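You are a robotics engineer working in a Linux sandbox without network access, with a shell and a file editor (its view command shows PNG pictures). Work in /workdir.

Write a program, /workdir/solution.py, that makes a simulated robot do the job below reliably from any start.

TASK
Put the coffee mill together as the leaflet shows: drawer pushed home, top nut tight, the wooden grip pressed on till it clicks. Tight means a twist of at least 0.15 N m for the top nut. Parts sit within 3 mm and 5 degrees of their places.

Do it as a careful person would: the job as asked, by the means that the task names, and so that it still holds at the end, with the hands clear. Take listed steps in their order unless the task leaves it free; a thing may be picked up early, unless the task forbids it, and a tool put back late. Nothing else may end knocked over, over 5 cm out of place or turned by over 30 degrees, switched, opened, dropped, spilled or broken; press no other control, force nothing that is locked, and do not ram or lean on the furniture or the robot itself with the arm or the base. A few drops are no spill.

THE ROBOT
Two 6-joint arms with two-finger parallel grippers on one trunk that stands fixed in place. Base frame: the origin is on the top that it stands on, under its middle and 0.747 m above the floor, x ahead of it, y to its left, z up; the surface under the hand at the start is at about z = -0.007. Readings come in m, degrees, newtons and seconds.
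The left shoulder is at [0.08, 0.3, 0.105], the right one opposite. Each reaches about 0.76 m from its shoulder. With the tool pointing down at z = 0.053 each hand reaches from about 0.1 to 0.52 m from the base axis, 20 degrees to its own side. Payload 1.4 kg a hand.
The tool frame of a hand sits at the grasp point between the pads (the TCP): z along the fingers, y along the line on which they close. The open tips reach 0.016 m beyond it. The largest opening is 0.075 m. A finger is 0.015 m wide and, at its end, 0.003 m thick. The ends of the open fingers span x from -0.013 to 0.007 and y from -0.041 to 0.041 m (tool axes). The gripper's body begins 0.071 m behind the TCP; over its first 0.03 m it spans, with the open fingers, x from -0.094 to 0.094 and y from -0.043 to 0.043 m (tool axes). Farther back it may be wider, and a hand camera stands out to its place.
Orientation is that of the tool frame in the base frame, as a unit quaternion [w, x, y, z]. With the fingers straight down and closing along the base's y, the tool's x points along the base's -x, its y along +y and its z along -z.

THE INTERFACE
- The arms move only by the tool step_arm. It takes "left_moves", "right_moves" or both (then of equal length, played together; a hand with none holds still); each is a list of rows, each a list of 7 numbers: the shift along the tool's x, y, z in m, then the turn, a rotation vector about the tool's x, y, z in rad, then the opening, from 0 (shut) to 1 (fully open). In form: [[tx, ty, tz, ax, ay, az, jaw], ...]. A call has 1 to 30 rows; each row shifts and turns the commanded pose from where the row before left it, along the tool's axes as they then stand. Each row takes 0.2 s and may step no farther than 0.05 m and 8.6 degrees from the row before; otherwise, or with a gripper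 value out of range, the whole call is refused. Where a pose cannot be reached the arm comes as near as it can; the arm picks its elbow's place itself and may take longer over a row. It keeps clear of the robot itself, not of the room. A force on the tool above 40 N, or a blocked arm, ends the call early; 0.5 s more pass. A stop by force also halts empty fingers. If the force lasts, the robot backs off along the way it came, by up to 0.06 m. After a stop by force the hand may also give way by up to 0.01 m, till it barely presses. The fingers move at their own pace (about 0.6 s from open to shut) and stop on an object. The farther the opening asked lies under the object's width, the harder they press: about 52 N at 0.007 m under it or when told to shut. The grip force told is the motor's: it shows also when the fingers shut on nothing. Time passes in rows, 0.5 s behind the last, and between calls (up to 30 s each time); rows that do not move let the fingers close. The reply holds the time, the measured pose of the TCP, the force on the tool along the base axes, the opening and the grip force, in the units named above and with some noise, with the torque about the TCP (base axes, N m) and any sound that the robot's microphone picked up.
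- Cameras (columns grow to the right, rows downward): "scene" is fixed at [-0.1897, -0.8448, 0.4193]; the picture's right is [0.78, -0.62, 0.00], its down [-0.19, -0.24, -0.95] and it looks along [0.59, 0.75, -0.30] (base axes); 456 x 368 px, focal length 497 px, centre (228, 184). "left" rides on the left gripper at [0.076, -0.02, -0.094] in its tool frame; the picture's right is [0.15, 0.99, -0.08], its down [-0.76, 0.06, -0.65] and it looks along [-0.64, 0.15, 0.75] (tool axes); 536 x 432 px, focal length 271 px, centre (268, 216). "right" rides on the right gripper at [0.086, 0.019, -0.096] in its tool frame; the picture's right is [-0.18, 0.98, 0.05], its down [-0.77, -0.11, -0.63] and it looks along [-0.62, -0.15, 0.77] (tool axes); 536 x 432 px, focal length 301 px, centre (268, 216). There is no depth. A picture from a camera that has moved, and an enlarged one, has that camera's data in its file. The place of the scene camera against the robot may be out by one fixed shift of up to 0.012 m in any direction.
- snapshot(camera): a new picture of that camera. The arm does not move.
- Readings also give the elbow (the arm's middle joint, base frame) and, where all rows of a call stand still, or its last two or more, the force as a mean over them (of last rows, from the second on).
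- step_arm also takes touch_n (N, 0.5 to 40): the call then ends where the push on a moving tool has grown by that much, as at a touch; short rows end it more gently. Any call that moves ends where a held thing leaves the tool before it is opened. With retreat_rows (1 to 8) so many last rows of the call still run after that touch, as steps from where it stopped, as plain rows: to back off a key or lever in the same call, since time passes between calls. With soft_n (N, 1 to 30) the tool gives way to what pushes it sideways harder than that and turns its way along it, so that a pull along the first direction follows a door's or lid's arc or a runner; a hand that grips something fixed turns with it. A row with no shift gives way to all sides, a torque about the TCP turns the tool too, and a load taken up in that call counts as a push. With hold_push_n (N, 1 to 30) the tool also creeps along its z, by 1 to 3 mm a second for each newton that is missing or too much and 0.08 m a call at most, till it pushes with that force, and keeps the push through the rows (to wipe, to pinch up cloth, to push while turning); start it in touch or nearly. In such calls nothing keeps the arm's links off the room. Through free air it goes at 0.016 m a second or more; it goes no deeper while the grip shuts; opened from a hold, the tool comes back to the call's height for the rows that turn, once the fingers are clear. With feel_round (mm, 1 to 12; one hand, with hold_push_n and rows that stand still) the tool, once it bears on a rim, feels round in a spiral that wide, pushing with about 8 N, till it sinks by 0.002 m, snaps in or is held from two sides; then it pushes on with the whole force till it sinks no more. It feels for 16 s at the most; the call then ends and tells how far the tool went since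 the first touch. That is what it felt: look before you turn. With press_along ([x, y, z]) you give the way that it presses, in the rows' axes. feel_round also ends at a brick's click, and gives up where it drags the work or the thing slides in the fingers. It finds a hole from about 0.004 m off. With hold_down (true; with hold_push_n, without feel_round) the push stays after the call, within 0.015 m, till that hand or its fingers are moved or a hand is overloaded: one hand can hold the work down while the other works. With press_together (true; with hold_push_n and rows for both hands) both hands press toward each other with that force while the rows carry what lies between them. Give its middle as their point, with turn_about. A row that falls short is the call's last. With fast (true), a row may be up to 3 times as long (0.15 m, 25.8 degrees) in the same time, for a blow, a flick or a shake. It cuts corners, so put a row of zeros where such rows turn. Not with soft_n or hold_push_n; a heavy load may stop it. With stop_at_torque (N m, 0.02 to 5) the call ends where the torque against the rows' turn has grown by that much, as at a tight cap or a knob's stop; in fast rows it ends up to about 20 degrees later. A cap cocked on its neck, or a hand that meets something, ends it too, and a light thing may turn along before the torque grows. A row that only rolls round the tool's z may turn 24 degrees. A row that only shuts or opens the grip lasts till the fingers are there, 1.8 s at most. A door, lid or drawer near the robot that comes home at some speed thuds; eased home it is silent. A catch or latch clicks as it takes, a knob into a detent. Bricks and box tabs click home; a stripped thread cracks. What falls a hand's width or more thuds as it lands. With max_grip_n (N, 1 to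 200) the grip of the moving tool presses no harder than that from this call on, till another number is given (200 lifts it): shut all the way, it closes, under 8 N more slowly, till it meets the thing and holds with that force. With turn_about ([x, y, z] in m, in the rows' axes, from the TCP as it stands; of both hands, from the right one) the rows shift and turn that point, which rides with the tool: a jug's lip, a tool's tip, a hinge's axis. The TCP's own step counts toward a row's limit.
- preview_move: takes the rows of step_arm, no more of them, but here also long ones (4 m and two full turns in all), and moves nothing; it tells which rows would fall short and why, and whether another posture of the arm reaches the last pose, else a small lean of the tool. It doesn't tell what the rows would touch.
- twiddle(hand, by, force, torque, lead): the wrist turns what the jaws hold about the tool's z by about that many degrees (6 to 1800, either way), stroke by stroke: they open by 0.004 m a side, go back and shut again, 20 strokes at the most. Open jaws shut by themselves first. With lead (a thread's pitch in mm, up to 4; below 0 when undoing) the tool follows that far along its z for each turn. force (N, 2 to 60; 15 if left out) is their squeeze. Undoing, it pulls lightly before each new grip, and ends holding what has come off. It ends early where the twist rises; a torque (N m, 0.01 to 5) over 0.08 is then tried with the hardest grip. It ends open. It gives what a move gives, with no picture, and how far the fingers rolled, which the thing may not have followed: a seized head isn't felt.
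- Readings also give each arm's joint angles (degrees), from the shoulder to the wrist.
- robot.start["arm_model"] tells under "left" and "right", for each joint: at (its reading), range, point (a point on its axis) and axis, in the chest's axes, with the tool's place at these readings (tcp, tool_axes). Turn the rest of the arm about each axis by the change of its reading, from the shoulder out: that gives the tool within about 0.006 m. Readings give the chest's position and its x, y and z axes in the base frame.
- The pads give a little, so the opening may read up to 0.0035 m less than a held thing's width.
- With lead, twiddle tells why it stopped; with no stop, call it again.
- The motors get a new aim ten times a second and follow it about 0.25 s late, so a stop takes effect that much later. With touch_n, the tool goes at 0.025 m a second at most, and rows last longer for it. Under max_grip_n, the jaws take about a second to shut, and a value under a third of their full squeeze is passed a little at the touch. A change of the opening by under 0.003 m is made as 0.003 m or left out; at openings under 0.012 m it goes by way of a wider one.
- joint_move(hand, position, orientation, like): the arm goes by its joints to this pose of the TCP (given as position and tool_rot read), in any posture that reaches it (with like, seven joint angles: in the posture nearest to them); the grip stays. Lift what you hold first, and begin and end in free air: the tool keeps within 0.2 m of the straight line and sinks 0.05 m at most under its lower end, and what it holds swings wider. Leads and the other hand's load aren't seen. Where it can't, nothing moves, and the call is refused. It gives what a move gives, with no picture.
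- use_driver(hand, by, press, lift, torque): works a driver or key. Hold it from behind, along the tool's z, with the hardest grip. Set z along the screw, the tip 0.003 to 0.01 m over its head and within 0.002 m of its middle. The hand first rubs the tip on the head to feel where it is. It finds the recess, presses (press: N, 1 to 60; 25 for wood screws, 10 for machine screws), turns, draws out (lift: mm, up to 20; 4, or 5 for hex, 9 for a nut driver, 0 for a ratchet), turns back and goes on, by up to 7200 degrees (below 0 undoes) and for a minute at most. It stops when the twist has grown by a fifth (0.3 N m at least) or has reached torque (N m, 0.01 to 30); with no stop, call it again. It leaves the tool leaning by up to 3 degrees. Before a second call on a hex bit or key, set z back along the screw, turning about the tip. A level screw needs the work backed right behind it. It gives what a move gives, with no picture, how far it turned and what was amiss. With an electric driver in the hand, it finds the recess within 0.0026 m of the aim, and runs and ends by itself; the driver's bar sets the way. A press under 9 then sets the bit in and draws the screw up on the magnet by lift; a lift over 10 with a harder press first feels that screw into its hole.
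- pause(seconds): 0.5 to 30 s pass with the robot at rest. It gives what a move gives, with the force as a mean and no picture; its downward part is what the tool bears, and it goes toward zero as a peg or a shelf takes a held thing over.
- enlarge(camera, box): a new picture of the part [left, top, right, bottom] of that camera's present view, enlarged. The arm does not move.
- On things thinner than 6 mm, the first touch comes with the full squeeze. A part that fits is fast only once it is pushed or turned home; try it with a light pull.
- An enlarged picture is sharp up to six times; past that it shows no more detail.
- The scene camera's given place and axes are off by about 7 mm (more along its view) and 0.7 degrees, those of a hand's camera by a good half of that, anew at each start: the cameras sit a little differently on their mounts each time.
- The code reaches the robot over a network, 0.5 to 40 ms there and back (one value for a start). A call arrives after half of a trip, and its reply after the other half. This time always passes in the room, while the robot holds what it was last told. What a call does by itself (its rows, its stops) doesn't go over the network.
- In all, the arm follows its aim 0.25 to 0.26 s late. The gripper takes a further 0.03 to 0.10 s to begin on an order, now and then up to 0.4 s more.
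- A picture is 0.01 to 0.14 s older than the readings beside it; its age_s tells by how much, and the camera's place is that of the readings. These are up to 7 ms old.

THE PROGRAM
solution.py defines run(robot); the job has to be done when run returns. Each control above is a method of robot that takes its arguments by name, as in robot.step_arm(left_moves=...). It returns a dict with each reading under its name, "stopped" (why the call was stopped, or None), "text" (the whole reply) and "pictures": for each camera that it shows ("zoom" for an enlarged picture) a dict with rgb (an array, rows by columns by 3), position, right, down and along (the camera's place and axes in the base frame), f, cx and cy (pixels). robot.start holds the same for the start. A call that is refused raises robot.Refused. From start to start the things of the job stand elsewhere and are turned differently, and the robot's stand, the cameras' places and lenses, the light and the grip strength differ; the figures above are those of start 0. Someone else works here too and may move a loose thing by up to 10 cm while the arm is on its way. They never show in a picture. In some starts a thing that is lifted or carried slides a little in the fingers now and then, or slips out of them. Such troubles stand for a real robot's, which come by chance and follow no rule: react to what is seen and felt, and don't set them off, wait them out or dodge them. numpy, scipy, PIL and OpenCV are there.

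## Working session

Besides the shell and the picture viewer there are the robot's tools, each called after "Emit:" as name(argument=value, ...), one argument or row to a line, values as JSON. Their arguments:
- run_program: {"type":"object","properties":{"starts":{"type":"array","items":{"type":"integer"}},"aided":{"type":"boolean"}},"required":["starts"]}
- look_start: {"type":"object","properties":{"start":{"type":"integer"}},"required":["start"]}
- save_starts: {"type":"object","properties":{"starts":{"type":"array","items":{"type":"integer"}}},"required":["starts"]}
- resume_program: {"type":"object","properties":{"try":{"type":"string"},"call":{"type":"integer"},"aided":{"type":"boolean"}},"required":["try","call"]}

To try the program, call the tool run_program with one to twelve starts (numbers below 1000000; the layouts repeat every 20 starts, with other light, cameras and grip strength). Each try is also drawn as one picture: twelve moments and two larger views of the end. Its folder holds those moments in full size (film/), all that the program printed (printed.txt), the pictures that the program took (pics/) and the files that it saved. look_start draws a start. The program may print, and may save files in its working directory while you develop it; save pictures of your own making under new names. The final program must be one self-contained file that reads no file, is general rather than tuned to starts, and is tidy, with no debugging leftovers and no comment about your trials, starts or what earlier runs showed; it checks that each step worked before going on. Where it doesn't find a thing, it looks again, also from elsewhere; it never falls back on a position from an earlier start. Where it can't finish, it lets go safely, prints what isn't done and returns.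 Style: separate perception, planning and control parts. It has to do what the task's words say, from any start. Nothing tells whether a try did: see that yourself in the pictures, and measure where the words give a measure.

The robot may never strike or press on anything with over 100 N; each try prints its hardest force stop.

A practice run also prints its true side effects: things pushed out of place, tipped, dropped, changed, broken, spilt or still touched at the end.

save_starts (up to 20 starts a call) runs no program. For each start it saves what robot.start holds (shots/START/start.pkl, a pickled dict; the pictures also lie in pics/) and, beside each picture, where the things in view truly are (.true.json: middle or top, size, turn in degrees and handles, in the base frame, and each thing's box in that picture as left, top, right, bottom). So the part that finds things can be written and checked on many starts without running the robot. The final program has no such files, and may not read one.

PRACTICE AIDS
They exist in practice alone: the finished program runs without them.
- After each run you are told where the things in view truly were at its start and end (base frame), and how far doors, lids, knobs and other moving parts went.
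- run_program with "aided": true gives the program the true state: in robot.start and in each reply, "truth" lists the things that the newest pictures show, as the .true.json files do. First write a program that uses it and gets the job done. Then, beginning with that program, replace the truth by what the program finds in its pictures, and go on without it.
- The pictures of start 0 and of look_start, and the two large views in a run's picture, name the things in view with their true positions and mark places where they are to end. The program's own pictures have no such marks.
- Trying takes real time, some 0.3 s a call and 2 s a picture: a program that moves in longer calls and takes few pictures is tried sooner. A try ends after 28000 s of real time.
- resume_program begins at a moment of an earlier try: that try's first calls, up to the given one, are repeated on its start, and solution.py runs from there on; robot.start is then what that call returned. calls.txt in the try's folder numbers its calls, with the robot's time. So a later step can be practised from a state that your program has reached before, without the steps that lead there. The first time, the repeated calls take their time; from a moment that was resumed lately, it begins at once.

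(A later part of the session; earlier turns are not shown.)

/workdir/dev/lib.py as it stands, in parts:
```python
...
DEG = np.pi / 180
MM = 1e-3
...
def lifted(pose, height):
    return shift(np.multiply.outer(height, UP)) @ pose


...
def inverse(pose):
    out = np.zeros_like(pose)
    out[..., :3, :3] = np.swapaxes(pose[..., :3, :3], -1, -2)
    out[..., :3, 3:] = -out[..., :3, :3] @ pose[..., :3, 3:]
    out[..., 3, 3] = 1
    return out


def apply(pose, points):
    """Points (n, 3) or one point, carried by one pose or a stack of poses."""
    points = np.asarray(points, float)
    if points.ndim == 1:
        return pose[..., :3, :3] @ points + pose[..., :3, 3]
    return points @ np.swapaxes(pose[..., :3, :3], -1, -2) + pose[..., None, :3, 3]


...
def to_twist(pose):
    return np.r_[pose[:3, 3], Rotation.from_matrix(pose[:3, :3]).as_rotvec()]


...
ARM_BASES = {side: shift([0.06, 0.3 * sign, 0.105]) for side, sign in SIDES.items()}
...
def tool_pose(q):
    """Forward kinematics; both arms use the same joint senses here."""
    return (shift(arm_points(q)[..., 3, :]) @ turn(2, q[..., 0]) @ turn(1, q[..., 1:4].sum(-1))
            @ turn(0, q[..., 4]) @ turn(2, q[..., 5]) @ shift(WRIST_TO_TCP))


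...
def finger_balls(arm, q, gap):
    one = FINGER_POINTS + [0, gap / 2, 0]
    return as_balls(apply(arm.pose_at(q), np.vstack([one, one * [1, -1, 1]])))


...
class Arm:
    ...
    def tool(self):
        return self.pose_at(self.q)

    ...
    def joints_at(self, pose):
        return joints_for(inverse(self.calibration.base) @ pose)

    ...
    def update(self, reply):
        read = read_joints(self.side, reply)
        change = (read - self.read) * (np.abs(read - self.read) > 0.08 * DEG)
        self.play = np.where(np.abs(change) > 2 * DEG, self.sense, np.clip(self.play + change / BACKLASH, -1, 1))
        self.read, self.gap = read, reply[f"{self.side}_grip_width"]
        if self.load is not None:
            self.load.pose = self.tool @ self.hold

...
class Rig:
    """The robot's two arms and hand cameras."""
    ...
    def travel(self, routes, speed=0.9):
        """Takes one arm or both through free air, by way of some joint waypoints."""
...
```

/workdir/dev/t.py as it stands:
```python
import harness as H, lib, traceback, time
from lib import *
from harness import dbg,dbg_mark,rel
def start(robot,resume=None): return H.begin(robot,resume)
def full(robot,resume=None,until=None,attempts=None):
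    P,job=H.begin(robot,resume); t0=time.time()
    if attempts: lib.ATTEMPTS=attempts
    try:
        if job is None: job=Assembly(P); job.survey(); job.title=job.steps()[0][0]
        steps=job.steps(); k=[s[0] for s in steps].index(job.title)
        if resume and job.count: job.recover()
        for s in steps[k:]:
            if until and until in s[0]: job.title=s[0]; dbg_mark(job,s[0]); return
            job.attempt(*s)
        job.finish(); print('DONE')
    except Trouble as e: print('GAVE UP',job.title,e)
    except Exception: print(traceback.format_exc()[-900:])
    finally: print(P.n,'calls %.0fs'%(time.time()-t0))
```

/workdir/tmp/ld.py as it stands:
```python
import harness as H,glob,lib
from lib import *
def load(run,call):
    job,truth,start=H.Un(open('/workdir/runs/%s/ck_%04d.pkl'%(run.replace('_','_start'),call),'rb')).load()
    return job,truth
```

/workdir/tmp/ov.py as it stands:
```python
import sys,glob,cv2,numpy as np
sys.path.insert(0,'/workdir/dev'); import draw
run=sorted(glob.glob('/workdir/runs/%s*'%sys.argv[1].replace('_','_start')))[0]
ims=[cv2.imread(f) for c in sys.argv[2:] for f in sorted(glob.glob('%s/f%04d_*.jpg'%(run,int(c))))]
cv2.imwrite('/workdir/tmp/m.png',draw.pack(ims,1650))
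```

```bash
cd /workdir && awk '$1>=312 && $1<=358' runs/034_start0/log.txt | sed -E 's/  */ /g; s/\[ /[/g; s/ \]/]/g; s/ [0-9]+s / /; s/([ [-])0\.([0-9])/\1.\2/g; s/-?0\.([] ])/0\1/g' | cut -c1-170; grep -E "^103 .*(candidate|search)" runs/034_start0/log.txt | sed -E 's/  */ /g' | head -12
```

```text
312 l at [137.1 93.1 55.8] miss [-1.3 1. 2.1] dq [-1.1 .8 -1.2 1.8 -1.3 -1.] +++-++ F [-3. -.2 3.2] gap 57.0
314 fit f0314_22_drawer_mill drawer .75 mill .67 | [.1 0 -.1 -.1 0 0] [-.3 1. -1.2 -.1 -.2 -.1] [-.7 .2 -1.1 0 0 -.4]
314 out 109.16 TRUE drawer c=[0 -123.5 34.] yaw 1 tilt 1 z [15. 53.]
314 trim 0 [2.2 -4.9 -3.3 -1.1 .5 -.8]
315 l at [138.6 92.9 50.8] miss [-1.8 4.1 -2.5] dq [-1.2 .5 0 1.2 -1.7 -1.3] ++0-++ F [-3.5 2.9 -2.1] gap 57.0
315 trim 1 [.6 -5.4 3.3 -2.2 .3 -1.]
316 pulse [0 0 0 -12.7 1.4 0] [0 1.5 .8 -7.3 -.2 -5.3] [15. 6. 6. 11. 14.2 -.7]
316 trim 2 [-.1 -3. 2.6 -1.5 .2 -1.4]
317 pulse [0 0 0 -8.2 0 7.] [-3.8 2. .3 -1.6 -8.7 -.9] [15. 6. 6. 12.5 4. 14.4]
317 trim 3 [-1.5 -3.1 2.1 -1.7 .9 -1.5]
318 l at [139.3 90.1 50.9] miss [-1. 1.3 -2.3] dq [-1.1 .8 -.1 .4 -1.6 -1.3] +-0-++ F [-2.1 -.9 -3.7] gap 56.9
318 trim 4 [-.1 -2.3 2.2 -1.6 .4 -1.]
319 pulse [0 0 0 -6.7 0 1.7] [-.5 3. -.7 -1.1 -7. -2.7] [15. 6. 6. 14.7 4. 15.]
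319 trim 5 [-2.5 -2.9 1.9 -1.7 .9 -1.5]
320 l at [139.8 90 52.2] miss [-.2 .6 -1.4] dq [-1. .6 0 .2 -1.6 -1.2] +-00++ F [-.9 -.5 -3.3] gap 57.0
320 trim 6 [-.6 -2.1 .7 -1.4 .4 -1.]
321 pulse [0 0 0 -4.2 3.1 0] [-1.9 .7 0 -.5 -2.4 -8.] [15. 6. 6. 15. 15. -.7]
321 trim 7 [-.8 -2. .5 -1.1 .4 -1.5]
322 pulse [0 0 0 -3.8 3.1 6.9] [-5.1 -.4 .2 .6 -4. -1.] [15. 6. 6. 15. 15. 15.]
322 trim 8 [.2 -1.6 0 -1.2 .7 -1.3]
323 pulse [7.3 0 0 -5.1 9.6 10.3] [0 .9 -.1 -.1 0 1.7] [6. 6. 6. 15. 15. 15.]
323 trim 9 [.3 -1.6 .4 -1.3 .7 -1.2]
324 pulse [5.6 0 0 -5.1 7.4 6.8] [0 .5 .2 -1.6 .4 3.2] [8.2 6. 6. 15. 15. 15.]
324 trim 10 [.4 -1. .5 -1.4 .8 -.9]
325 pulse [0 0 0 -2.4 0 -1.1] [-.9 -.3 .4 1.1 -7.6 -10.7] [15. 6. 6. 15. 4. -.7]
325 trim 11 [-2.1 -2.8 -.3 -1.2 1.1 -2.]
326 pulse [4.6 0 0 -5.3 12.3 12.5] [-1.9 2.1 .1 -1.1 1.8 1.5] [10.4 6. 6. 15. 15. 15.]
328 fit f0328_23_drawer_mill drawer .80 mill .66 | [.1 0 0 0 0 0] [.3 .8 -1.2 -.1 -.3 .1] [.4 .4 0 0 0 .1]
328 out 104.86 TRUE drawer c=[1.4 -119.2 30] yaw 2 tilt 2 z [11. 49.]
328 trim 0 [2.4 -3.7 .8 -1.3 .9 -1.5]
329 l at [141.7 89.4 51.7] miss [-.9 3.2 -.4] dq [-.9 .1 -.1 1.1 -1.5 -1.3] +00-++ F [-2.2 2.8 -2.1] gap 56.9
329 trim 1 [-.5 -4.2 .6 -1.5 1. -1.5]
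330 pulse [8.9 0 0 -10.1 14.9 12.2] [5.1 .1 .1 -7.8 6.6 7.2] [12.6 6. 6. 15. 15. 15.]
330 trim 2 [-1.1 -1.1 -.4 -.9 .9 -1.1]
331 pulse [0 0 0 0 4. 1.6] [0 .7 -.1 3.3 -1. -1.9] [15. 6. 6. 15. 15. 15.]
331 trim 3 [-1.2 -2.8 .6 -1.2 .8 -1.3]
332 pulse [0 0 0 -5. 5. 3.1] [-.6 .6 -.1 0 -1.1 -.8] [15. 6. 6. 15. 15. 15.]
332 trim 4 [-1.4 -2.9 .7 -1.3 .8 -1.3]
333 pulse [0 0 0 -5.3 5.2 3.3] [-4.5 1.5 -.3 -.7 -1.3 -3.7] [15. 6. 6. 15. 15. 15.]
333 trim 5 [.2 -1.7 .9 -1.2 .8 -1.3]
334 pulse [0 0 0 -4. 1.1 2.3] [-6.2 1.1 0 .2 -7. -5.2] [15. 6. 6. 15. 15. 15.]
334 trim 6 [.6 -1.5 .5 -1.2 1.2 -1.4]
335 l at [142.7 87.8 52.5] miss [-.4 .9 -.6] dq [-1.2 .4 -.1 .4 -1.9 -1.5] +-0-++ F [-2.2 -.7 -2.5] gap 56.9
335 trim 7 [-1.1 -2.1 -.4 -1. .7 -1.2]
336 pulse [5.9 0 0 -4.5 11.5 8.4] [4.7 -.1 .2 -1.7 7. 4.2] [14.1 6. 6. 15. 15. 15.]
336 trim 8 [-1. -1.5 .2 -.9 .3 -1.]
337 pulse [0 0 0 -2.6 3.4 3.1] [-.6 -.2 .4 .5 -1.6 -2.] [15. 6. 6. 15. 15. 15.]
337 trim 9 [-1.2 -2. .3 -.9 .4 -1.2]
338 pulse [0 0 0 -3.3 4.2 4.6] [-1.6 0 -.1 .2 -.9 .4] [15. 6. 6. 15. 15. 15.]
338 trim 10 [-.7 -1.8 .1 -1. .5 -1.]
339 pulse [0 0 0 -2.8 3.5 2.6] [-4.5 .1 0 -.6 -2.4 -2.1] [15. 6. 6. 15. 15. 15.]
339 trim 11 [.5 -.7 -.3 -.9 .6 -.9]
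339 trim 0 [3.3 -3.6 -.3 -.9 .6 -.9]
340 l at [145.7 88.5 52.2] miss [-.7 3.8 -.7] dq [-.8 .1 -.1 1.2 -1.5 -1.1] +00-++ F [-2.5 2.1 -1.6] gap 56.9
340 trim 1 [-.6 -5.1 .7 -1.2 .2 -.7]
341 l at [145.3 87.8 52.2] miss [-1.1 3.1 -.7] dq [-.8 0 0 .9 -1.2 -.7] +00-++ F [-1.5 2.6 -1.2] gap 56.9
341 trim 0 [3.3 -6.8 .8 -1.2 .1 -.3]
342 l at [146. 86.9 49.6] miss [-3. 5. -2.4] dq [-1. .3 0 1.6 -1. -.9] ++0-++ F [-3.2 2.8 -1.4] gap 56.9
342 trim 1 [2.6 -6.1 4. -1.6 .1 -.3]
343 pulse [0 0 0 -14.5 -1.7 0] [-2.5 1. .4 -.4 -2.9 -5.5] [15. 6. 6. 15. 4. -2.]
345 fit f0345_24_drawer_mill drawer .79 mill .68 | [0 0 0 0 0 .1] [.1 .7 -1. -.1 -.3 .1] [.3 .3 0 0 0 -.3]
345 out 98.97 TRUE drawer c=[-1.4 -113.6 27.] yaw 1 tilt 2 z [7. 47.]
345 trim 0 [-3.1 -.5 4.3 -1.6 .1 -1.]
346 pulse [0 -14.1 0 6.5 7.8 3.2] [-4.6 -12.2 .3 11.2 .4 -.8] [15. 6. 6. 5.1 15. 15.]
346 trim 1 [.1 -2.4 1.4 -1.5 .1 -.6]
347 pulse [0 0 0 -5.6 1.3 0] [-4.5 1.8 .2 -1.2 -5. -10.3] [15. 7. 6. 15. 15. -2.]
347 trim 2 [.1 -2.1 1.4 -1.2 .1 -1.2]
348 pulse [0 0 0 -5.1 0 6.1] [-3.4 2.5 -.3 .1 -10 .7] [15. 7. 6. 15. 3.4 15.]
348 trim 3 [-1.8 -3. 1.1 -1.6 1. -1.3]
349 pulse [0 0 0 -6.1 5.9 1.1] [-1.5 -.4 -.1 -2.5 -.3 -.7] [15. 7. 6. 15. 15. 15.]
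349 trim 4 [-1.4 -1.4 .1 -1.3 1. -1.2]
350 pulse [0 0 0 -2.5 4.8 0] [-2.7 .9 .3 -.9 -.8 -6.4] [15. 7. 6. 15. 15. -2.]
350 trim 5 [-.6 -.9 .4 -1.1 .9 -1.5]
351 l at [143. 87. 52.8] miss [-.3 -.3 -.6] dq [-1.1 .4 0 0 -1.7 -1.2] +-00++ F [-1.5 -.8 -3.] gap 56.9
351 trim 6 [-.8 -.7 -.5 -1. .6 -1.]
351 trim 0 [2.1 -3.5 -.5 -1. .6 -1.]
352 l at [145.6 88. 52.5] miss [-1.1 3.1 -.6] dq [-.9 .1 -.1 1. -1.4 -1.] +00-++ F [-2.7 2.5 -2.7] gap 57.0
352 trim 1 [0 -4.2 .5 -1.2 .1 -.6]
353 pulse [9.1 0 0 -9.5 14.5 10.2] [6.8 -.2 .1 -5.5 7.9 6.] [14.7 7. 6. 15. 15. 15.]
353 trim 0 [1.9 -5.1 0 -.8 -.2 -.4]
354 l at [148.1 86.3 51.2] miss [-.7 4.6 -.7] dq [-.3 .1 -.2 1.5 -.8 -.7] 0+0-0+ F [-1.7 6.9 .5] gap 57.1
354 trim 1 [0 -5.8 1.9 -1.5 .3 -.9]
355 pulse [6.3 0 0 -12.8 11.7 9.] [0 1. -1. .1 3.6 1.] [15. 7. 6. 15. 15. 15.]
357 fit f0357_25_drawer_mill drawer .79 mill .80 | [-.1 -.1 0 -.8 -1.4 -.1] [-1.1 0 -.8 -.1 -.2 .1] [-1. -.8 .2 0 0 -.3]
357 out 96.07 TRUE drawer c=[-2.8 -110.8 30] yaw 1 tilt 1 z [11. 48.]
357 trim 0 [-5.9 .3 .1 -.7 1.4 -.8]
358 pulse [0 -8.9 0 9.1 14.8 -1.5] [0 -7. -.2 13.9 5. -8.9] [15. 7. 6. 2.8 15. -2.]
358 trim 1 [-3.1 -4. .9 -.8 .5 -1.3]
103 176s candidate ring [ 421. -318. 10.5] 0.37 0.00 
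103 176s search ring 0.44 None
```

```bash
cd /workdir && cat > ev <<'E'
#!/bin/bash
# ev RUN [FROM] [TO] [extra pattern]: main events
awk -v n=${2:-0} -v m=${3:-99999} '$1>=n && $1<=m' $(ls -d /workdir/runs/${1/_/_start}* | head -1)/log.txt | grep -E "^[0-9]+ [0-9]+s (out|MARK|TROUBLE|take|site|MOVED|TEXT|seat|gate|placed|flats|stroke|hard|squeeze|search${4:+|$4}) " | sed -E 's/  */ /g; s/\[ /[/g; s/ \]/]/g; s/ [0-9]+s / /; s/([ [-])0\.([0-9])/\1.\2/g; s/-?0\.([] ])/0\1/g; s/(take [a-z]+ [a-z]+ [0-9.]+).*/\1/' | cut -c1-${W:-200}
E
chmod +x ev; ./ev 034_1 140 470 'fit|down'
```

```text
141 fit f0141_18_mill mill .63 | [-.9 -1.1 -.2 0 0 0] [-.6 -1.5 -.1 -.1 .2 0]
141 take drawer left .00
144 fit f0144_19_drawer drawer .75 | [.9 .6 .7 0 0 .1] [1.6 .6 .6 .2 .2 0]
148 fit f0148_20_drawer drawer .75 | [-.8 -.3 -.5 0 0 .1] [.8 .5 .2 .1 .1 .1]
153 fit f0153_21_drawer drawer .72 | [.2 -.3 0 .1 -.3 0] [.8 .5 -.3 .1 -.1 .1]
156 fit f0156_22_drawer_mill drawer .79 mill .63 | [-.1 -.2 0 .1 -.1 .1] [-.1 0 .9 0 -.1 .1] [.5 1.1 .9 0 0 .3]
159 fit f0159_23_drawer_mill drawer .76 mill .65 | [.1 0 -.1 -.2 0 0] [.2 -.5 -.1 .2 -.2 .1] [.5 -.3 -1.7 0 0 0]
159 out 111.35 TRUE drawer c=[.3 -123.6 31.] yaw 1 tilt 1 z [12. 49.]
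163 fit f0163_24_drawer_mill drawer .74 mill .68 | [.2 -.1 -.1 0 -.1 0] [-.8 -.5 -.4 .2 -.1 0] [-1.1 -.2 -.4 0 0 -.2]
163 out 103.17 TRUE drawer c=[-.6 -116. 30] yaw 0 tilt 0 z [12. 47.]
171 fit f0171_25_drawer_mill drawer .74 mill .75 | [0 0 -.1 .1 0 -.1] [.3 .3 -.1 .1 -.3 .1] [1.4 .5 .5 0 0 0]
171 out 98.64 TRUE drawer c=[-1.7 -112.1 27.] yaw -1 tilt 2 z [8. 46.]
179 fit f0179_26_drawer_mill drawer .74 mill .75 | [0 0 0 0 0 0] [.1 0 -.1 .1 -.3 .1] [.5 0 .1 0 0 -.2]
179 out 98.48 TRUE drawer c=[-2.2 -111.2 26.] yaw -1 tilt 2 z [7. 46.]
188 fit f0188_27_drawer_mill drawer .73 mill .72 | [-.2 0 .1 0 .1 .1] [.4 .8 -.5 .1 -.2 .2] [-.5 .3 0 0 0 0]
188 out 92.00 TRUE drawer c=[-.8 -105.7 30] yaw 0 tilt 1 z [12. 47.]
189 MOVED mill drawer [.181, .036, .024] [.199, .025, .023] -120.00 -120.00
191 fit f0191_28_drawer_mill drawer .71 mill .74 | [0 .1 0 -.2 -.1 -.2] [.5 1.5 -.4 0 -.2 .2] [-.2 .3 -.1 0 0 .1]
191 out 70.50 70 TRUE drawer c=[-.2 -84.6 29.] yaw 0 tilt 1 z [11. 47.]
192 MOVED mill drawer [.199, .025, .023] [.229, .007, .023] -120.00 -120.00
194 fit f0194_29_drawer_mill drawer .71 mill .65 | [.1 -.1 -.1 .2 .5 -.2] [1.3 2. -.8 0 -.1 .1] [.5 -.1 0 0 0 -.2]
194 out 36.21 35.00 TRUE drawer c=[.3 -49.7 29.] yaw 0 tilt 1 z [11. 47.]
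196 MARK push the drawer home
201 fit f0201_30_drawer_mill drawer .70 mill .64 | [.1 .2 -1.4 -.3 -.3 .2] [-1.4 -1.3 -.1 -.5 0 0] [-1. -1.6 .8 0 0 0]
201 out 36.31 TRUE drawer c=[.3 -49.7 28.] yaw 0 tilt 0 z [11. 46.]
204 fit f0204_31_drawer_mill drawer .59 mill .66 | [-.1 -.3 0 -.3 0 -.3] [1.5 1. -.6 0 0 -.1] [1.5 1.3 -.9 0 0 .1]
207 MOVED mill drawer [.229, .007, .022] [.259, -.01, .022] -120.00 -120.00
214 fit f0214_32_drawer_mill drawer .56 mill .66 | [.8 -1. 1.1 0 .2 -.1] [-1.8 -1.8 0 .1 .1 -.1] [-2.2 -1.9 -.2 0 0 -.1]
214 out -1.23 TRUE drawer c=[-.6 -12.1 28.] yaw 0 tilt 0 z [11. 46.]
214 MARK put the shaft on
217 fit f0217_33_mill mill .65 | [1.1 2.7 .1 0 0 -.4] [.9 2.1 -.9 .2 -.1 .1]
217 take shaft right .00
220 fit f0220_34_shaft_holder shaft .70 holder .86 | [.9 -1.2 1.1 0 0 -.4] [1.4 -1.6 .4 0 -.2 0] [.1 .2 -.3 0 -.6 0]
224 fit f0224_35_shaft_holder shaft .61 holder .88 | [-.8 .5 -.1 0 0 -.1] [1.1 -1.3 .3 0 -.2 0] [.1 -.4 -.7 .6 .6 0]
230 fit f0230_36_shaft shaft .63 | [-.1 0 .4 .2 .6 0] [.2 0 .5 0 -.2 0]
233 fit f0233_37_shaft_mill shaft .59 mill .66 drawer .54 | [-.8 -1.3 .3 .6 -.4 1.] [.7 -1.2 -.7 -.1 -.1 0] [.5 -1.1 .4 0 0 -.1]
237 fit f0237_38_shaft_mill shaft .64 mill .69 drawer .47 | [-.2 -.4 .1 .3 0 .7] [.4 -.8 -.1 -.1 -.1 0] [.2 -.1 .5 0 0 0]
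241 fit f0241_39_shaft_mill shaft .60 mill .71 drawer .47 | [0 0 .1 .1 -.1 .5] [1.3 -1.6 -.5 -.2 0 0] [.5 -.5 -.2 0 0 .1]
243 gate [.2 -.7 -6.2] TRUE shaft c=[-2.2 .8 131.] yaw -124 tilt 2 z [61. 201.]
244 down [.1 .8 0]
246 fit f0246_40_shaft_mill shaft .62 mill .76 drawer .35 | [-.1 0 .4 -.2 -.1 .8] [1. -1.2 -.5 -.1 0 0] [.1 -.1 -.4 0 0 .1]
247 seat shaft [.6 .9 .6] TRUE shaft c=[.5 .1 128.] yaw -124 tilt 0 z [58. 198.]
251 fit f0251_41_shaft_mill shaft .63 mill .72 drawer .45 | [-.3 -.1 .2 -.3 .2 1.3] [1.2 -1.2 -.7 -.2 .1 .1] [.1 .2 -.4 0 0 0]
251 placed shaft [.4 1. .4] TRUE shaft c=[.5 .1 128.] yaw -124 tilt 0 z [58. 198.]
251 MARK put the ring on
254 fit f0254_42_mill mill .61 | [-.5 1.2 .6 0 0 0] [0 1.5 .1 .1 .2 0]
254 take ring right 2.09
257 fit f0257_43_ring ring .75 | [-1.7 -.7 0 0 0 -.6]
260 fit f0260_44_ring ring .76 | [-.1 .1 0 0 0 -.2]
264 fit f0264_45_ring ring .65 | [.9 .2 .1 1.5 -.4 1.9]
271 fit f0271_46_ring_mill ring .60 mill .71 drawer .37 shaft .70 | [.3 -.1 .5 1.2 .6 -2.3] [1.3 -2.4 -.3 -.1 -.1 .1] [1.8 -2.3 .6 0 0 .2] [-.3 -.1 0 .3 .1 0]
274 fit f0274_47_ring_mill ring .63 mill .71 drawer .19 shaft .74 | [0 0 -.2 1. .5 -.7] [1.5 -2.1 -.3 -.1 -.1 .1] [.3 .1 0 0 0 0] [-.1 0 0 .1 .1 0]
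287 gate [.2 0 -5.7] TRUE ring c=[-.9 .4 106.] yaw 178 tilt 3 z [94. 118.]
288 down [.3 -.2 2.7]
290 fit f0290_48_ring_mill ring .62 mill .67 drawer .30 shaft .74 | [0 0 -.2 .4 -.5 -.8] [2. -2.6 -.7 0 0 .1] [.1 -.3 -.6 0 0 -.1] [0 0 0 .1 .2 0]
291 seat ring [.8 3.2 1.7] TRUE ring c=[-.9 .4 102.] yaw 179 tilt 3 z [90 114.]
300 down [1.2 -.4 3.1]
302 fit f0302_49_ring_mill ring .64 mill .68 drawer .23 shaft .75 | [0 0 -.1 -.1 -.5 -.2] [2.6 -3. -.8 -.1 0 .1] [.8 -.8 -.2 0 0 -.1] [0 -.1 0 -.2 0 0]
303 seat ring [.5 3.6 2.] TRUE ring c=[-.9 .4 102.] yaw -180 tilt 3 z [91. 114.]
317 down [-.4 1.1 2.9]
319 fit f0319_50_ring_mill ring .63 mill .68 drawer .29 shaft .69 | [-.1 0 -.2 .2 -.3 -.3] [2. -2.1 -.6 0 0 .1] [-.5 .6 0 0 0 .9] [0 -.1 0 -.1 -.1 0]
320 seat ring [.7 3.1 1.] TRUE ring c=[-.4 -.4 102.] yaw -176 tilt 1 z [91. 113.]
324 down [-.1 -.2 2.9]
326 fit f0326_51_ring_mill ring .61 mill .69 drawer .39 shaft .75 | [.1 -.1 .1 .4 1.3 0] [2.2 -2.8 -1.2 -.1 0 .1] [-.2 -.5 -.1 0 0 -.2] [0 0 0 0 .1 0]
327 seat ring [.7 3.5 1.] TRUE ring c=[.5 .1 102.] yaw 177 tilt 1 z [91. 113.]
341 down [-.4 -.6 3.1]
343 fit f0343_52_ring_mill ring .69 mill .38 drawer .00 shaft .74 | [-.1 -.1 .2 .4 -1.1 .3] [1.5 -1.7 -.6 0 -.2 .1] [-.5 -1.4 0 0 0 .7] [0 0 0 0 0 0]
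344 seat ring [.8 3.7 1.3] TRUE ring c=[-.5 -.4 102.] yaw -177 tilt 2 z [91. 114.]
358 down [-1.4 2.7 3.2]
360 fit f0360_53_ring_mill ring .61 mill .68 drawer .16 shaft .80 | [-.2 .1 -.2 .2 1.3 .4] [1.4 -2.2 -.6 0 0 .1] [-2. 2.3 .2 0 0 -3.2] [-.1 .1 0 .1 -.1 0]
361 seat ring [1. 3.3 1.4] TRUE ring c=[-.8 .4 102.] yaw 178 tilt 1 z [91. 113.]
361 TROUBLE the ring doesn't go down
361 MARK put the ring on
372 fit f0372_54_ring ring .62 | [1.3 -1.2 -1.1 1.8 0 .8] [-.1 .2 .3 0 0 0]
379 fit f0379_55_ring ring .69 | [-.4 -.9 -.2 0 0 -.1] [.1 -.7 .1 0 .1 0]
381 fit f0381_56_mill mill .61 | [-.6 3.3 .4 0 0 -.5]
381 take ring right 2.09
383 fit f0383_57_ring ring .71 | [.6 .4 -.1 0 0 .6]
386 fit f0386_58_ring ring .75 | [-.2 .1 .2 0 0 .1]
392 fit f0392_59_ring ring .70 | [.4 -.1 -.2 .9 -1.7 1.2]
399 fit f0399_60_ring_mill ring .62 mill .68 drawer .00 shaft .74 | [.2 -.2 .5 1.2 .9 -1.] [.6 -1.8 0 -.1 .2 .1] [.9 -3.1 .3 0 0 .2] [.3 .2 0 .3 -.3 0]
402 fit f0402_61_ring_mill ring .62 mill .70 drawer .00 shaft .71 | [0 -.1 0 0 .4 -.7] [.4 -1.5 .2 -.1 .2 .1] [-.3 0 -.1 0 0 .1] [.1 0 0 -.1 0 0]
415 gate [.1 -.3 -4.5] TRUE ring c=[-.8 .4 107.] yaw -180 tilt 2 z [96. 119.]
416 down [.8 -1. 2.3]
418 fit f0418_62_ring_mill ring .63 mill .69 drawer .00 shaft .72 | [.1 .1 -.3 .8 -.2 -.1] [.9 -1.8 -.3 -.1 .2 .1] [.7 -.8 -.7 0 0 -.3] [.2 -.1 0 .1 .1 0]
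419 seat ring [.4 2.9 1.5] TRUE ring c=[-.8 .4 101.] yaw -178 tilt 3 z [89. 113.]
433 down [.2 -.1 2.9]
435 fit f0435_63_ring_mill ring .64 mill .72 drawer .00 shaft .66 | [-.1 .2 -.2 .3 -.3 .1] [1. -1.9 -.5 -.1 .2 .1] [.1 .3 0 0 0 .1] [.1 .1 0 0 -.1 0]
436 seat ring [.3 2.8 .6] TRUE ring c=[0 .9 101.] yaw -179 tilt 2 z [90 113.]
450 down [.2 -.3 2.4]
452 fit f0452_64_ring_mill ring .65 mill .72 drawer .00 shaft .68 | [-.1 .1 -.2 .2 -.4 -.1] [1.1 -1.5 -.5 0 .2 .2] [.5 -.2 -.2 0 0 .4] [-.2 0 0 -.1 .1 0]
453 seat ring [.6 2.8 1.1] TRUE ring c=[.5 .1 101.] yaw -177 tilt 2 z [90 112.]
467 down [-.8 .4 2.5]
469 fit f0469_65_ring_mill ring .57 mill .74 drawer .00 shaft .74 | [.2 -.2 -.1 -1. 0 .3] [.7 -2.3 -.9 -.1 .2 .1] [-.9 -.3 0 0 0 -.4] [-.1 0 0 0 .1 0]
470 seat ring [.2 2.9 .9] TRUE ring c=[.5 .1 101.] yaw 177 tilt 1 z [90 112.]
```

```bash
cd /workdir && ./py tmp/ov.py 034_1 290 302; cat > tmp/q1.py <<'E'
import sys; sys.path.insert(0,'tmp')
from ld import *
job,truth=load('034_1',361)
m,r=job.parts['mill'],job.parts['ring']; a=job.arms[1]
print(to_twist(inverse(r.pose)@a.tool)/[MM,MM,MM,DEG,DEG,DEG], a.tool[:3,:3].round(2))
print(apply(inverse(m.pose),finger_balls(a,a.q,a.gap)[:,:3])[:6]/MM/m.scale)
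E
./py tmp/q1.py;  awk '$1>=163 && $1<=187' runs/034_start1/log.txt | sed -E 's/  */ /g; s/\[ /[/g; s/ \]/]/g; s/ [0-9]+s / /; s/([ [-])0\.([0-9])/\1.\2/g; s/-?0\.([] ])/0\1/g' | cut -c1-130 | grep -v pulse
```

```text
[   0.8   -4.4   28.8  -93.2 -126.   -24.1] [[ 0.8 -0.3  0.4]
 [-0.3 -0.9 -0.1]
 [ 0.4  0.  -0.9]]
[[ 16.5  13.1 111. ]
 [ 19.4  13.8 111. ]
 [ 18.5   4.3 106.5]
 [ 21.4   5.  106.6]
 [ 17.1  10.  117.4]
 [ 20.8  10.9 117.4]]
163 fit f0163_24_drawer_mill drawer .74 mill .68 | [.2 -.1 -.1 0 -.1 0] [-.8 -.5 -.4 .2 -.1 0] [-1.1 -.2 -.4 0 0 -.2]
163 out 103.17 TRUE drawer c=[-.6 -116. 30] yaw 0 tilt 0 z [12. 47.]
163 trim 0 [1.9 -2. -.2 -.1 .3 -.2]
164 trim 1 [.1 -2. .9 -.2 -.3 .1]
165 trim 2 [-1. -.5 .2 0 -.1 .2]
165 trim 0 [2.5 -2.5 .2 0 -.1 .2]
166 trim 1 [.4 -2.1 1. .1 -.8 .4]
167 trim 0 [3.9 -4.4 1.3 0 -.8 .5]
168 l at [156.9 58.5 46.2] miss [-3.1 3.9 -.7] dq [0 -.3 0 1.3 .7 0] 0+0--0 F [-.9 2.8 .9] gap 56.1
168 trim 1 [3.7 -3.9 2.6 -.3 -.7 .6]
171 fit f0171_25_drawer_mill drawer .74 mill .75 | [0 0 -.1 .1 0 -.1] [.3 .3 -.1 .1 -.3 .1] [1.4 .5 .5 0 0 0]
171 out 98.64 TRUE drawer c=[-1.7 -112.1 27.] yaw -1 tilt 2 z [8. 46.]
171 trim 0 [-2.4 0 3.9 -.6 -.8 .9]
172 l at [152.6 58.4 46.9] miss [-1.1 1. -.3] dq [-.1 -.2 .1 .2 .2 .2] -00+-- F [1.2 3.3 -1.2] gap 56.1
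172 trim 1 [1.5 -.2 .6 -.3 .7 0]
173 trim 2 [.7 .3 -.2 0 .8 -.4]
173 trim 0 [4.2 -1.7 -.2 0 .8 -.4]
174 l at [156.1 57.1 47.4] miss [-1.6 .6 -.3] dq [-.3 0 -.1 .4 0 -.3] +00-++ F [-1.3 -2. 0] gap 56.1
174 trim 1 [1.7 -.6 .6 .1 .2 .2]
175 trim 0 [6.2 -1.3 1.4 .1 -.1 .7]
176 trim 1 [4.2 -3.2 4.5 0 -1.4 .5]
179 fit f0179_26_drawer_mill drawer .74 mill .75 | [0 0 0 0 0 0] [.1 0 -.1 .1 -.3 .1] [.5 0 .1 0 0 -.2]
179 out 98.48 TRUE drawer c=[-2.2 -111.2 26.] yaw -1 tilt 2 z [7. 46.]
179 trim 0 [-2.4 .5 4.6 -.2 -1.3 .6]
180 l at [153.3 57.6 47.3] miss [-.8 .4 0] dq [0 -.2 .1 0 .4 .6] -00+-- F [1.4 3.1 -1.4] gap 56.1
180 trim 1 [1.4 .8 .1 -.1 .7 .2]
181 trim 2 [-.6 -1.7 .1 -.3 .9 -.7]
182 trim 3 [-.9 -.4 -.5 0 .9 -.6]
182 trim 0 [2.6 -2.3 -.5 0 .9 -.6]
183 l at [156.9 56.5 47.4] miss [-1.4 -.1 -.4] dq [-.3 .1 0 .2 0 -.2] +00-++ F [-1.5 .4 -.4] gap 56.1
183 trim 1 [1.4 .2 .5 .2 .2 .2]
184 trim 0 [3.8 -1.5 -.4 .2 .6 .3]
185 l at [161.1 54.9 47.7] miss [-1. -.5 -.3] dq [-.3 .2 -.2 .2 -.1 -.2] +00-++ F [-1.2 .8 -.7] gap 56.1
185 trim 1 [1. .4 .3 .5 -.1 .6]
```

View /workdir/tmp/m.png

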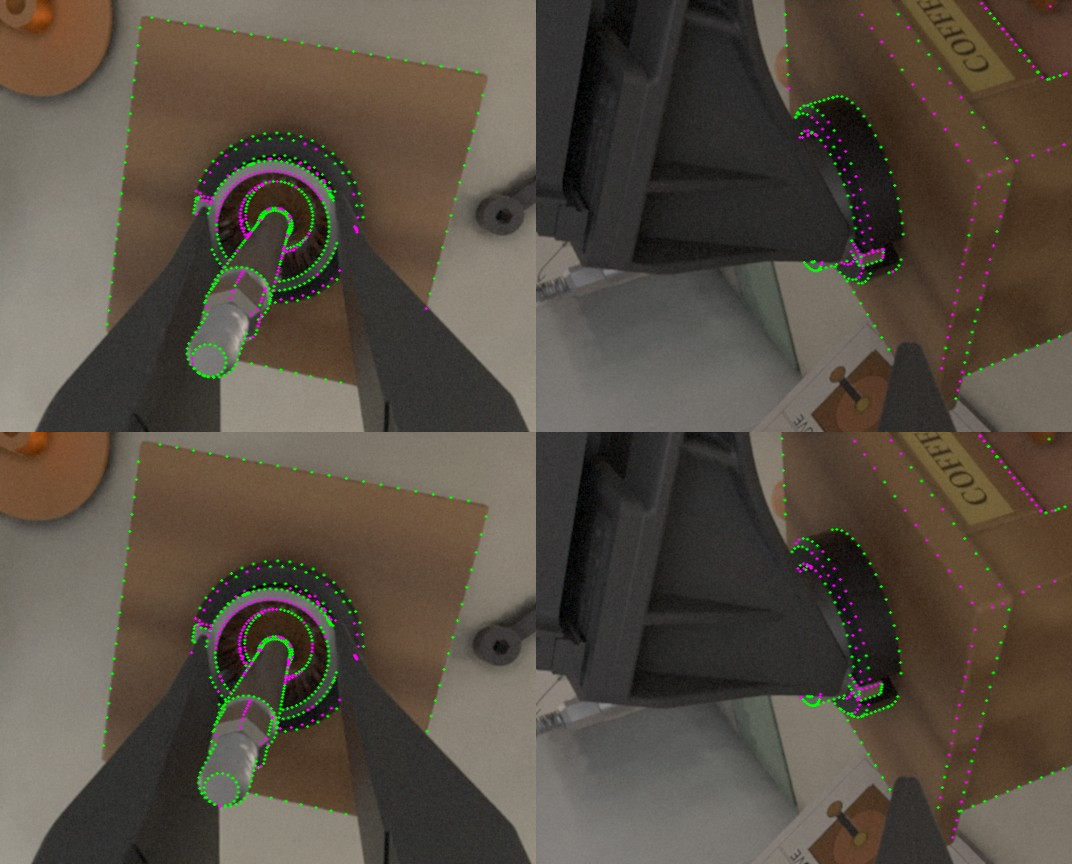

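```bash
cd /workdir && cat > solution.py <<'E'
import sys; sys.path.insert(0,'/workdir/dev')
from t import *
def run(robot):
    P,_=start(robot); rig=Rig(P); a=rig.arms[0]
    A=np.array([5,-10,90,75,0,0])*DEG; B=np.array([25,0,100,60,20,30])*DEG
    def ab():
        l=[]
        for q in (A,B,A,B,A): rig.travel({a:[q]}); l.append((a.q-q)/DEG)
        print('mean',np.mean(l[1:],0).round(2)*10)
    rig.travel({a:[a.joints_at(lifted(a.tool,.035))]})
    ab()
    for k in range(2):
        if k: P.step_arm(left_moves=[[.01,.005,-.01,.03,.02,.05,1]]*2); rig.reply=P.last; a.update(rig.reply)
        pose=ARM_BASES['left']@tool_pose(a.read); t=P.t; r0=a.read
        rig.reply=P.joint_move(hand='left',position=pose[:3,3].tolist(),orientation=np.roll(Rotation.from_matrix(pose[:3,:3]).as_quat(),1).tolist(),like=list(rig.reply['left_joint angles']))
        a.aim,a.rounding=a.read,np.eye(4); a.update(rig.reply)
        print(P.t-t,(a.read-r0)/DEG*10,rig.reply['text'][:150])
        ab()
E
```

```text
(no output)
```

Emit:
run_program(
  starts=[1],
  aided=true,
)

```text
start 1: the program ran to its end; ended at 29 s after 19 calls; force stops 0; side effects: none; picture: runs/035_start1/film.png
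truly, at the start (base frame, m): mill body middle [0.352, -0.072, 0.045], turned -78.0 degrees; mill drawer middle [0.251, 0.114, 0.011], turned -87.0 degrees; burr shaft middle [0.389, -0.215, 0.069], turned 3.0 degrees; ring burr middle [0.106, -0.149, 0.004], turned -110.0 degrees; copper hopper middle [0.337, 0.21, 0.024], turned -70.0 degrees; hopper lid middle [0.413, 0.081, 0.005], turned 14.0 degrees; thrust collar middle [0.005, -0.119, -0.001], turned -20.0 degrees; crank middle [0.236, -0.159, 0.007], turned -72.0 degrees; top nut middle [0.186, -0.22, 0.003], turned 55.0 degrees; crank grip middle [0.185, 0.004, 0.006], turned 96.0 degrees; tube cap middle [0.388, 0.284, 0.002], turned -71.0 degrees; tube cap middle [0.33, 0.313, 0.002], turned -128.0 degrees; tube cap middle [0.467, 0.314, 0.002], turned -84.0 degrees; burr holder middle [0.389, -0.215, 0.006], turned -116.0 degrees; tube cap middle [0.391, 0.402, 0.002], turned -96.0 degrees; tube cap middle [0.323, 0.422, 0.002], turned -99.0 degrees
truly, at the end (base frame, m): mill body middle [0.352, -0.072, 0.045], turned -78.0 degrees; mill drawer middle [0.251, 0.114, 0.011], turned -87.0 degrees; burr shaft middle [0.389, -0.215, 0.069], turned 3.0 degrees; ring burr middle [0.106, -0.149, 0.004], turned -110.0 degrees; copper hopper middle [0.337, 0.21, 0.024], turned -70.0 degrees; hopper lid middle [0.413, 0.081, 0.005], turned 14.0 degrees; thrust collar middle [0.005, -0.119, -0.001], turned -20.0 degrees; crank middle [0.236, -0.159, 0.007], turned -72.0 degrees; top nut middle [0.186, -0.22, 0.003], turned 55.0 degrees; crank grip middle [0.185, 0.004, 0.006], turned 96.0 degrees; burr holder middle [0.389, -0.215, 0.006], turned -116.0 degrees; tube cap middle [0.33, 0.313, 0.002],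 turned -128.0 degrees; tube cap middle [0.388, 0.284, 0.002], turned -71.0 degrees; tube cap middle [0.323, 0.422, 0.002], turned -99.0 degrees; tube cap middle [0.391, 0.402, 0.002], turned -96.0 degrees; tube cap middle [0.227, 0.343, 0.002], turned -107.0 degrees
mean [-0.1  2.1 -1.5  1.5 -1.8 -0.8]
0.7999999999999989 [ 0.8  0.2 -0.5  1.  -1.4 -3.3] t: 11.1
left_position: [0.3268, 0.3227, 0.2329]
left_tool_rot: [0.22, -0.041, 0.975, 0.011]
left_ft_force: [-0.1, 0.0, -0.2]
left_wrist_torque: [0.03,
mean [ 0.6  0.2 -0.7 -0.1 -0.4  0.1]
0.7000000000000028 [ 0.4  0.2 -0.4  7.2  5.   9.4] t: 20.6
left_position: [0.2984, 0.331, 0.2433]
left_tool_rot: [0.203, 0.0, 0.979, 0.0]
left_ft_force: [-0.9, 0.7, -0.4]
left_wrist_torque: [-0.04, 0.0
mean [ 0.9  1.  -0.7 -1.   0.2 -0.1]
```

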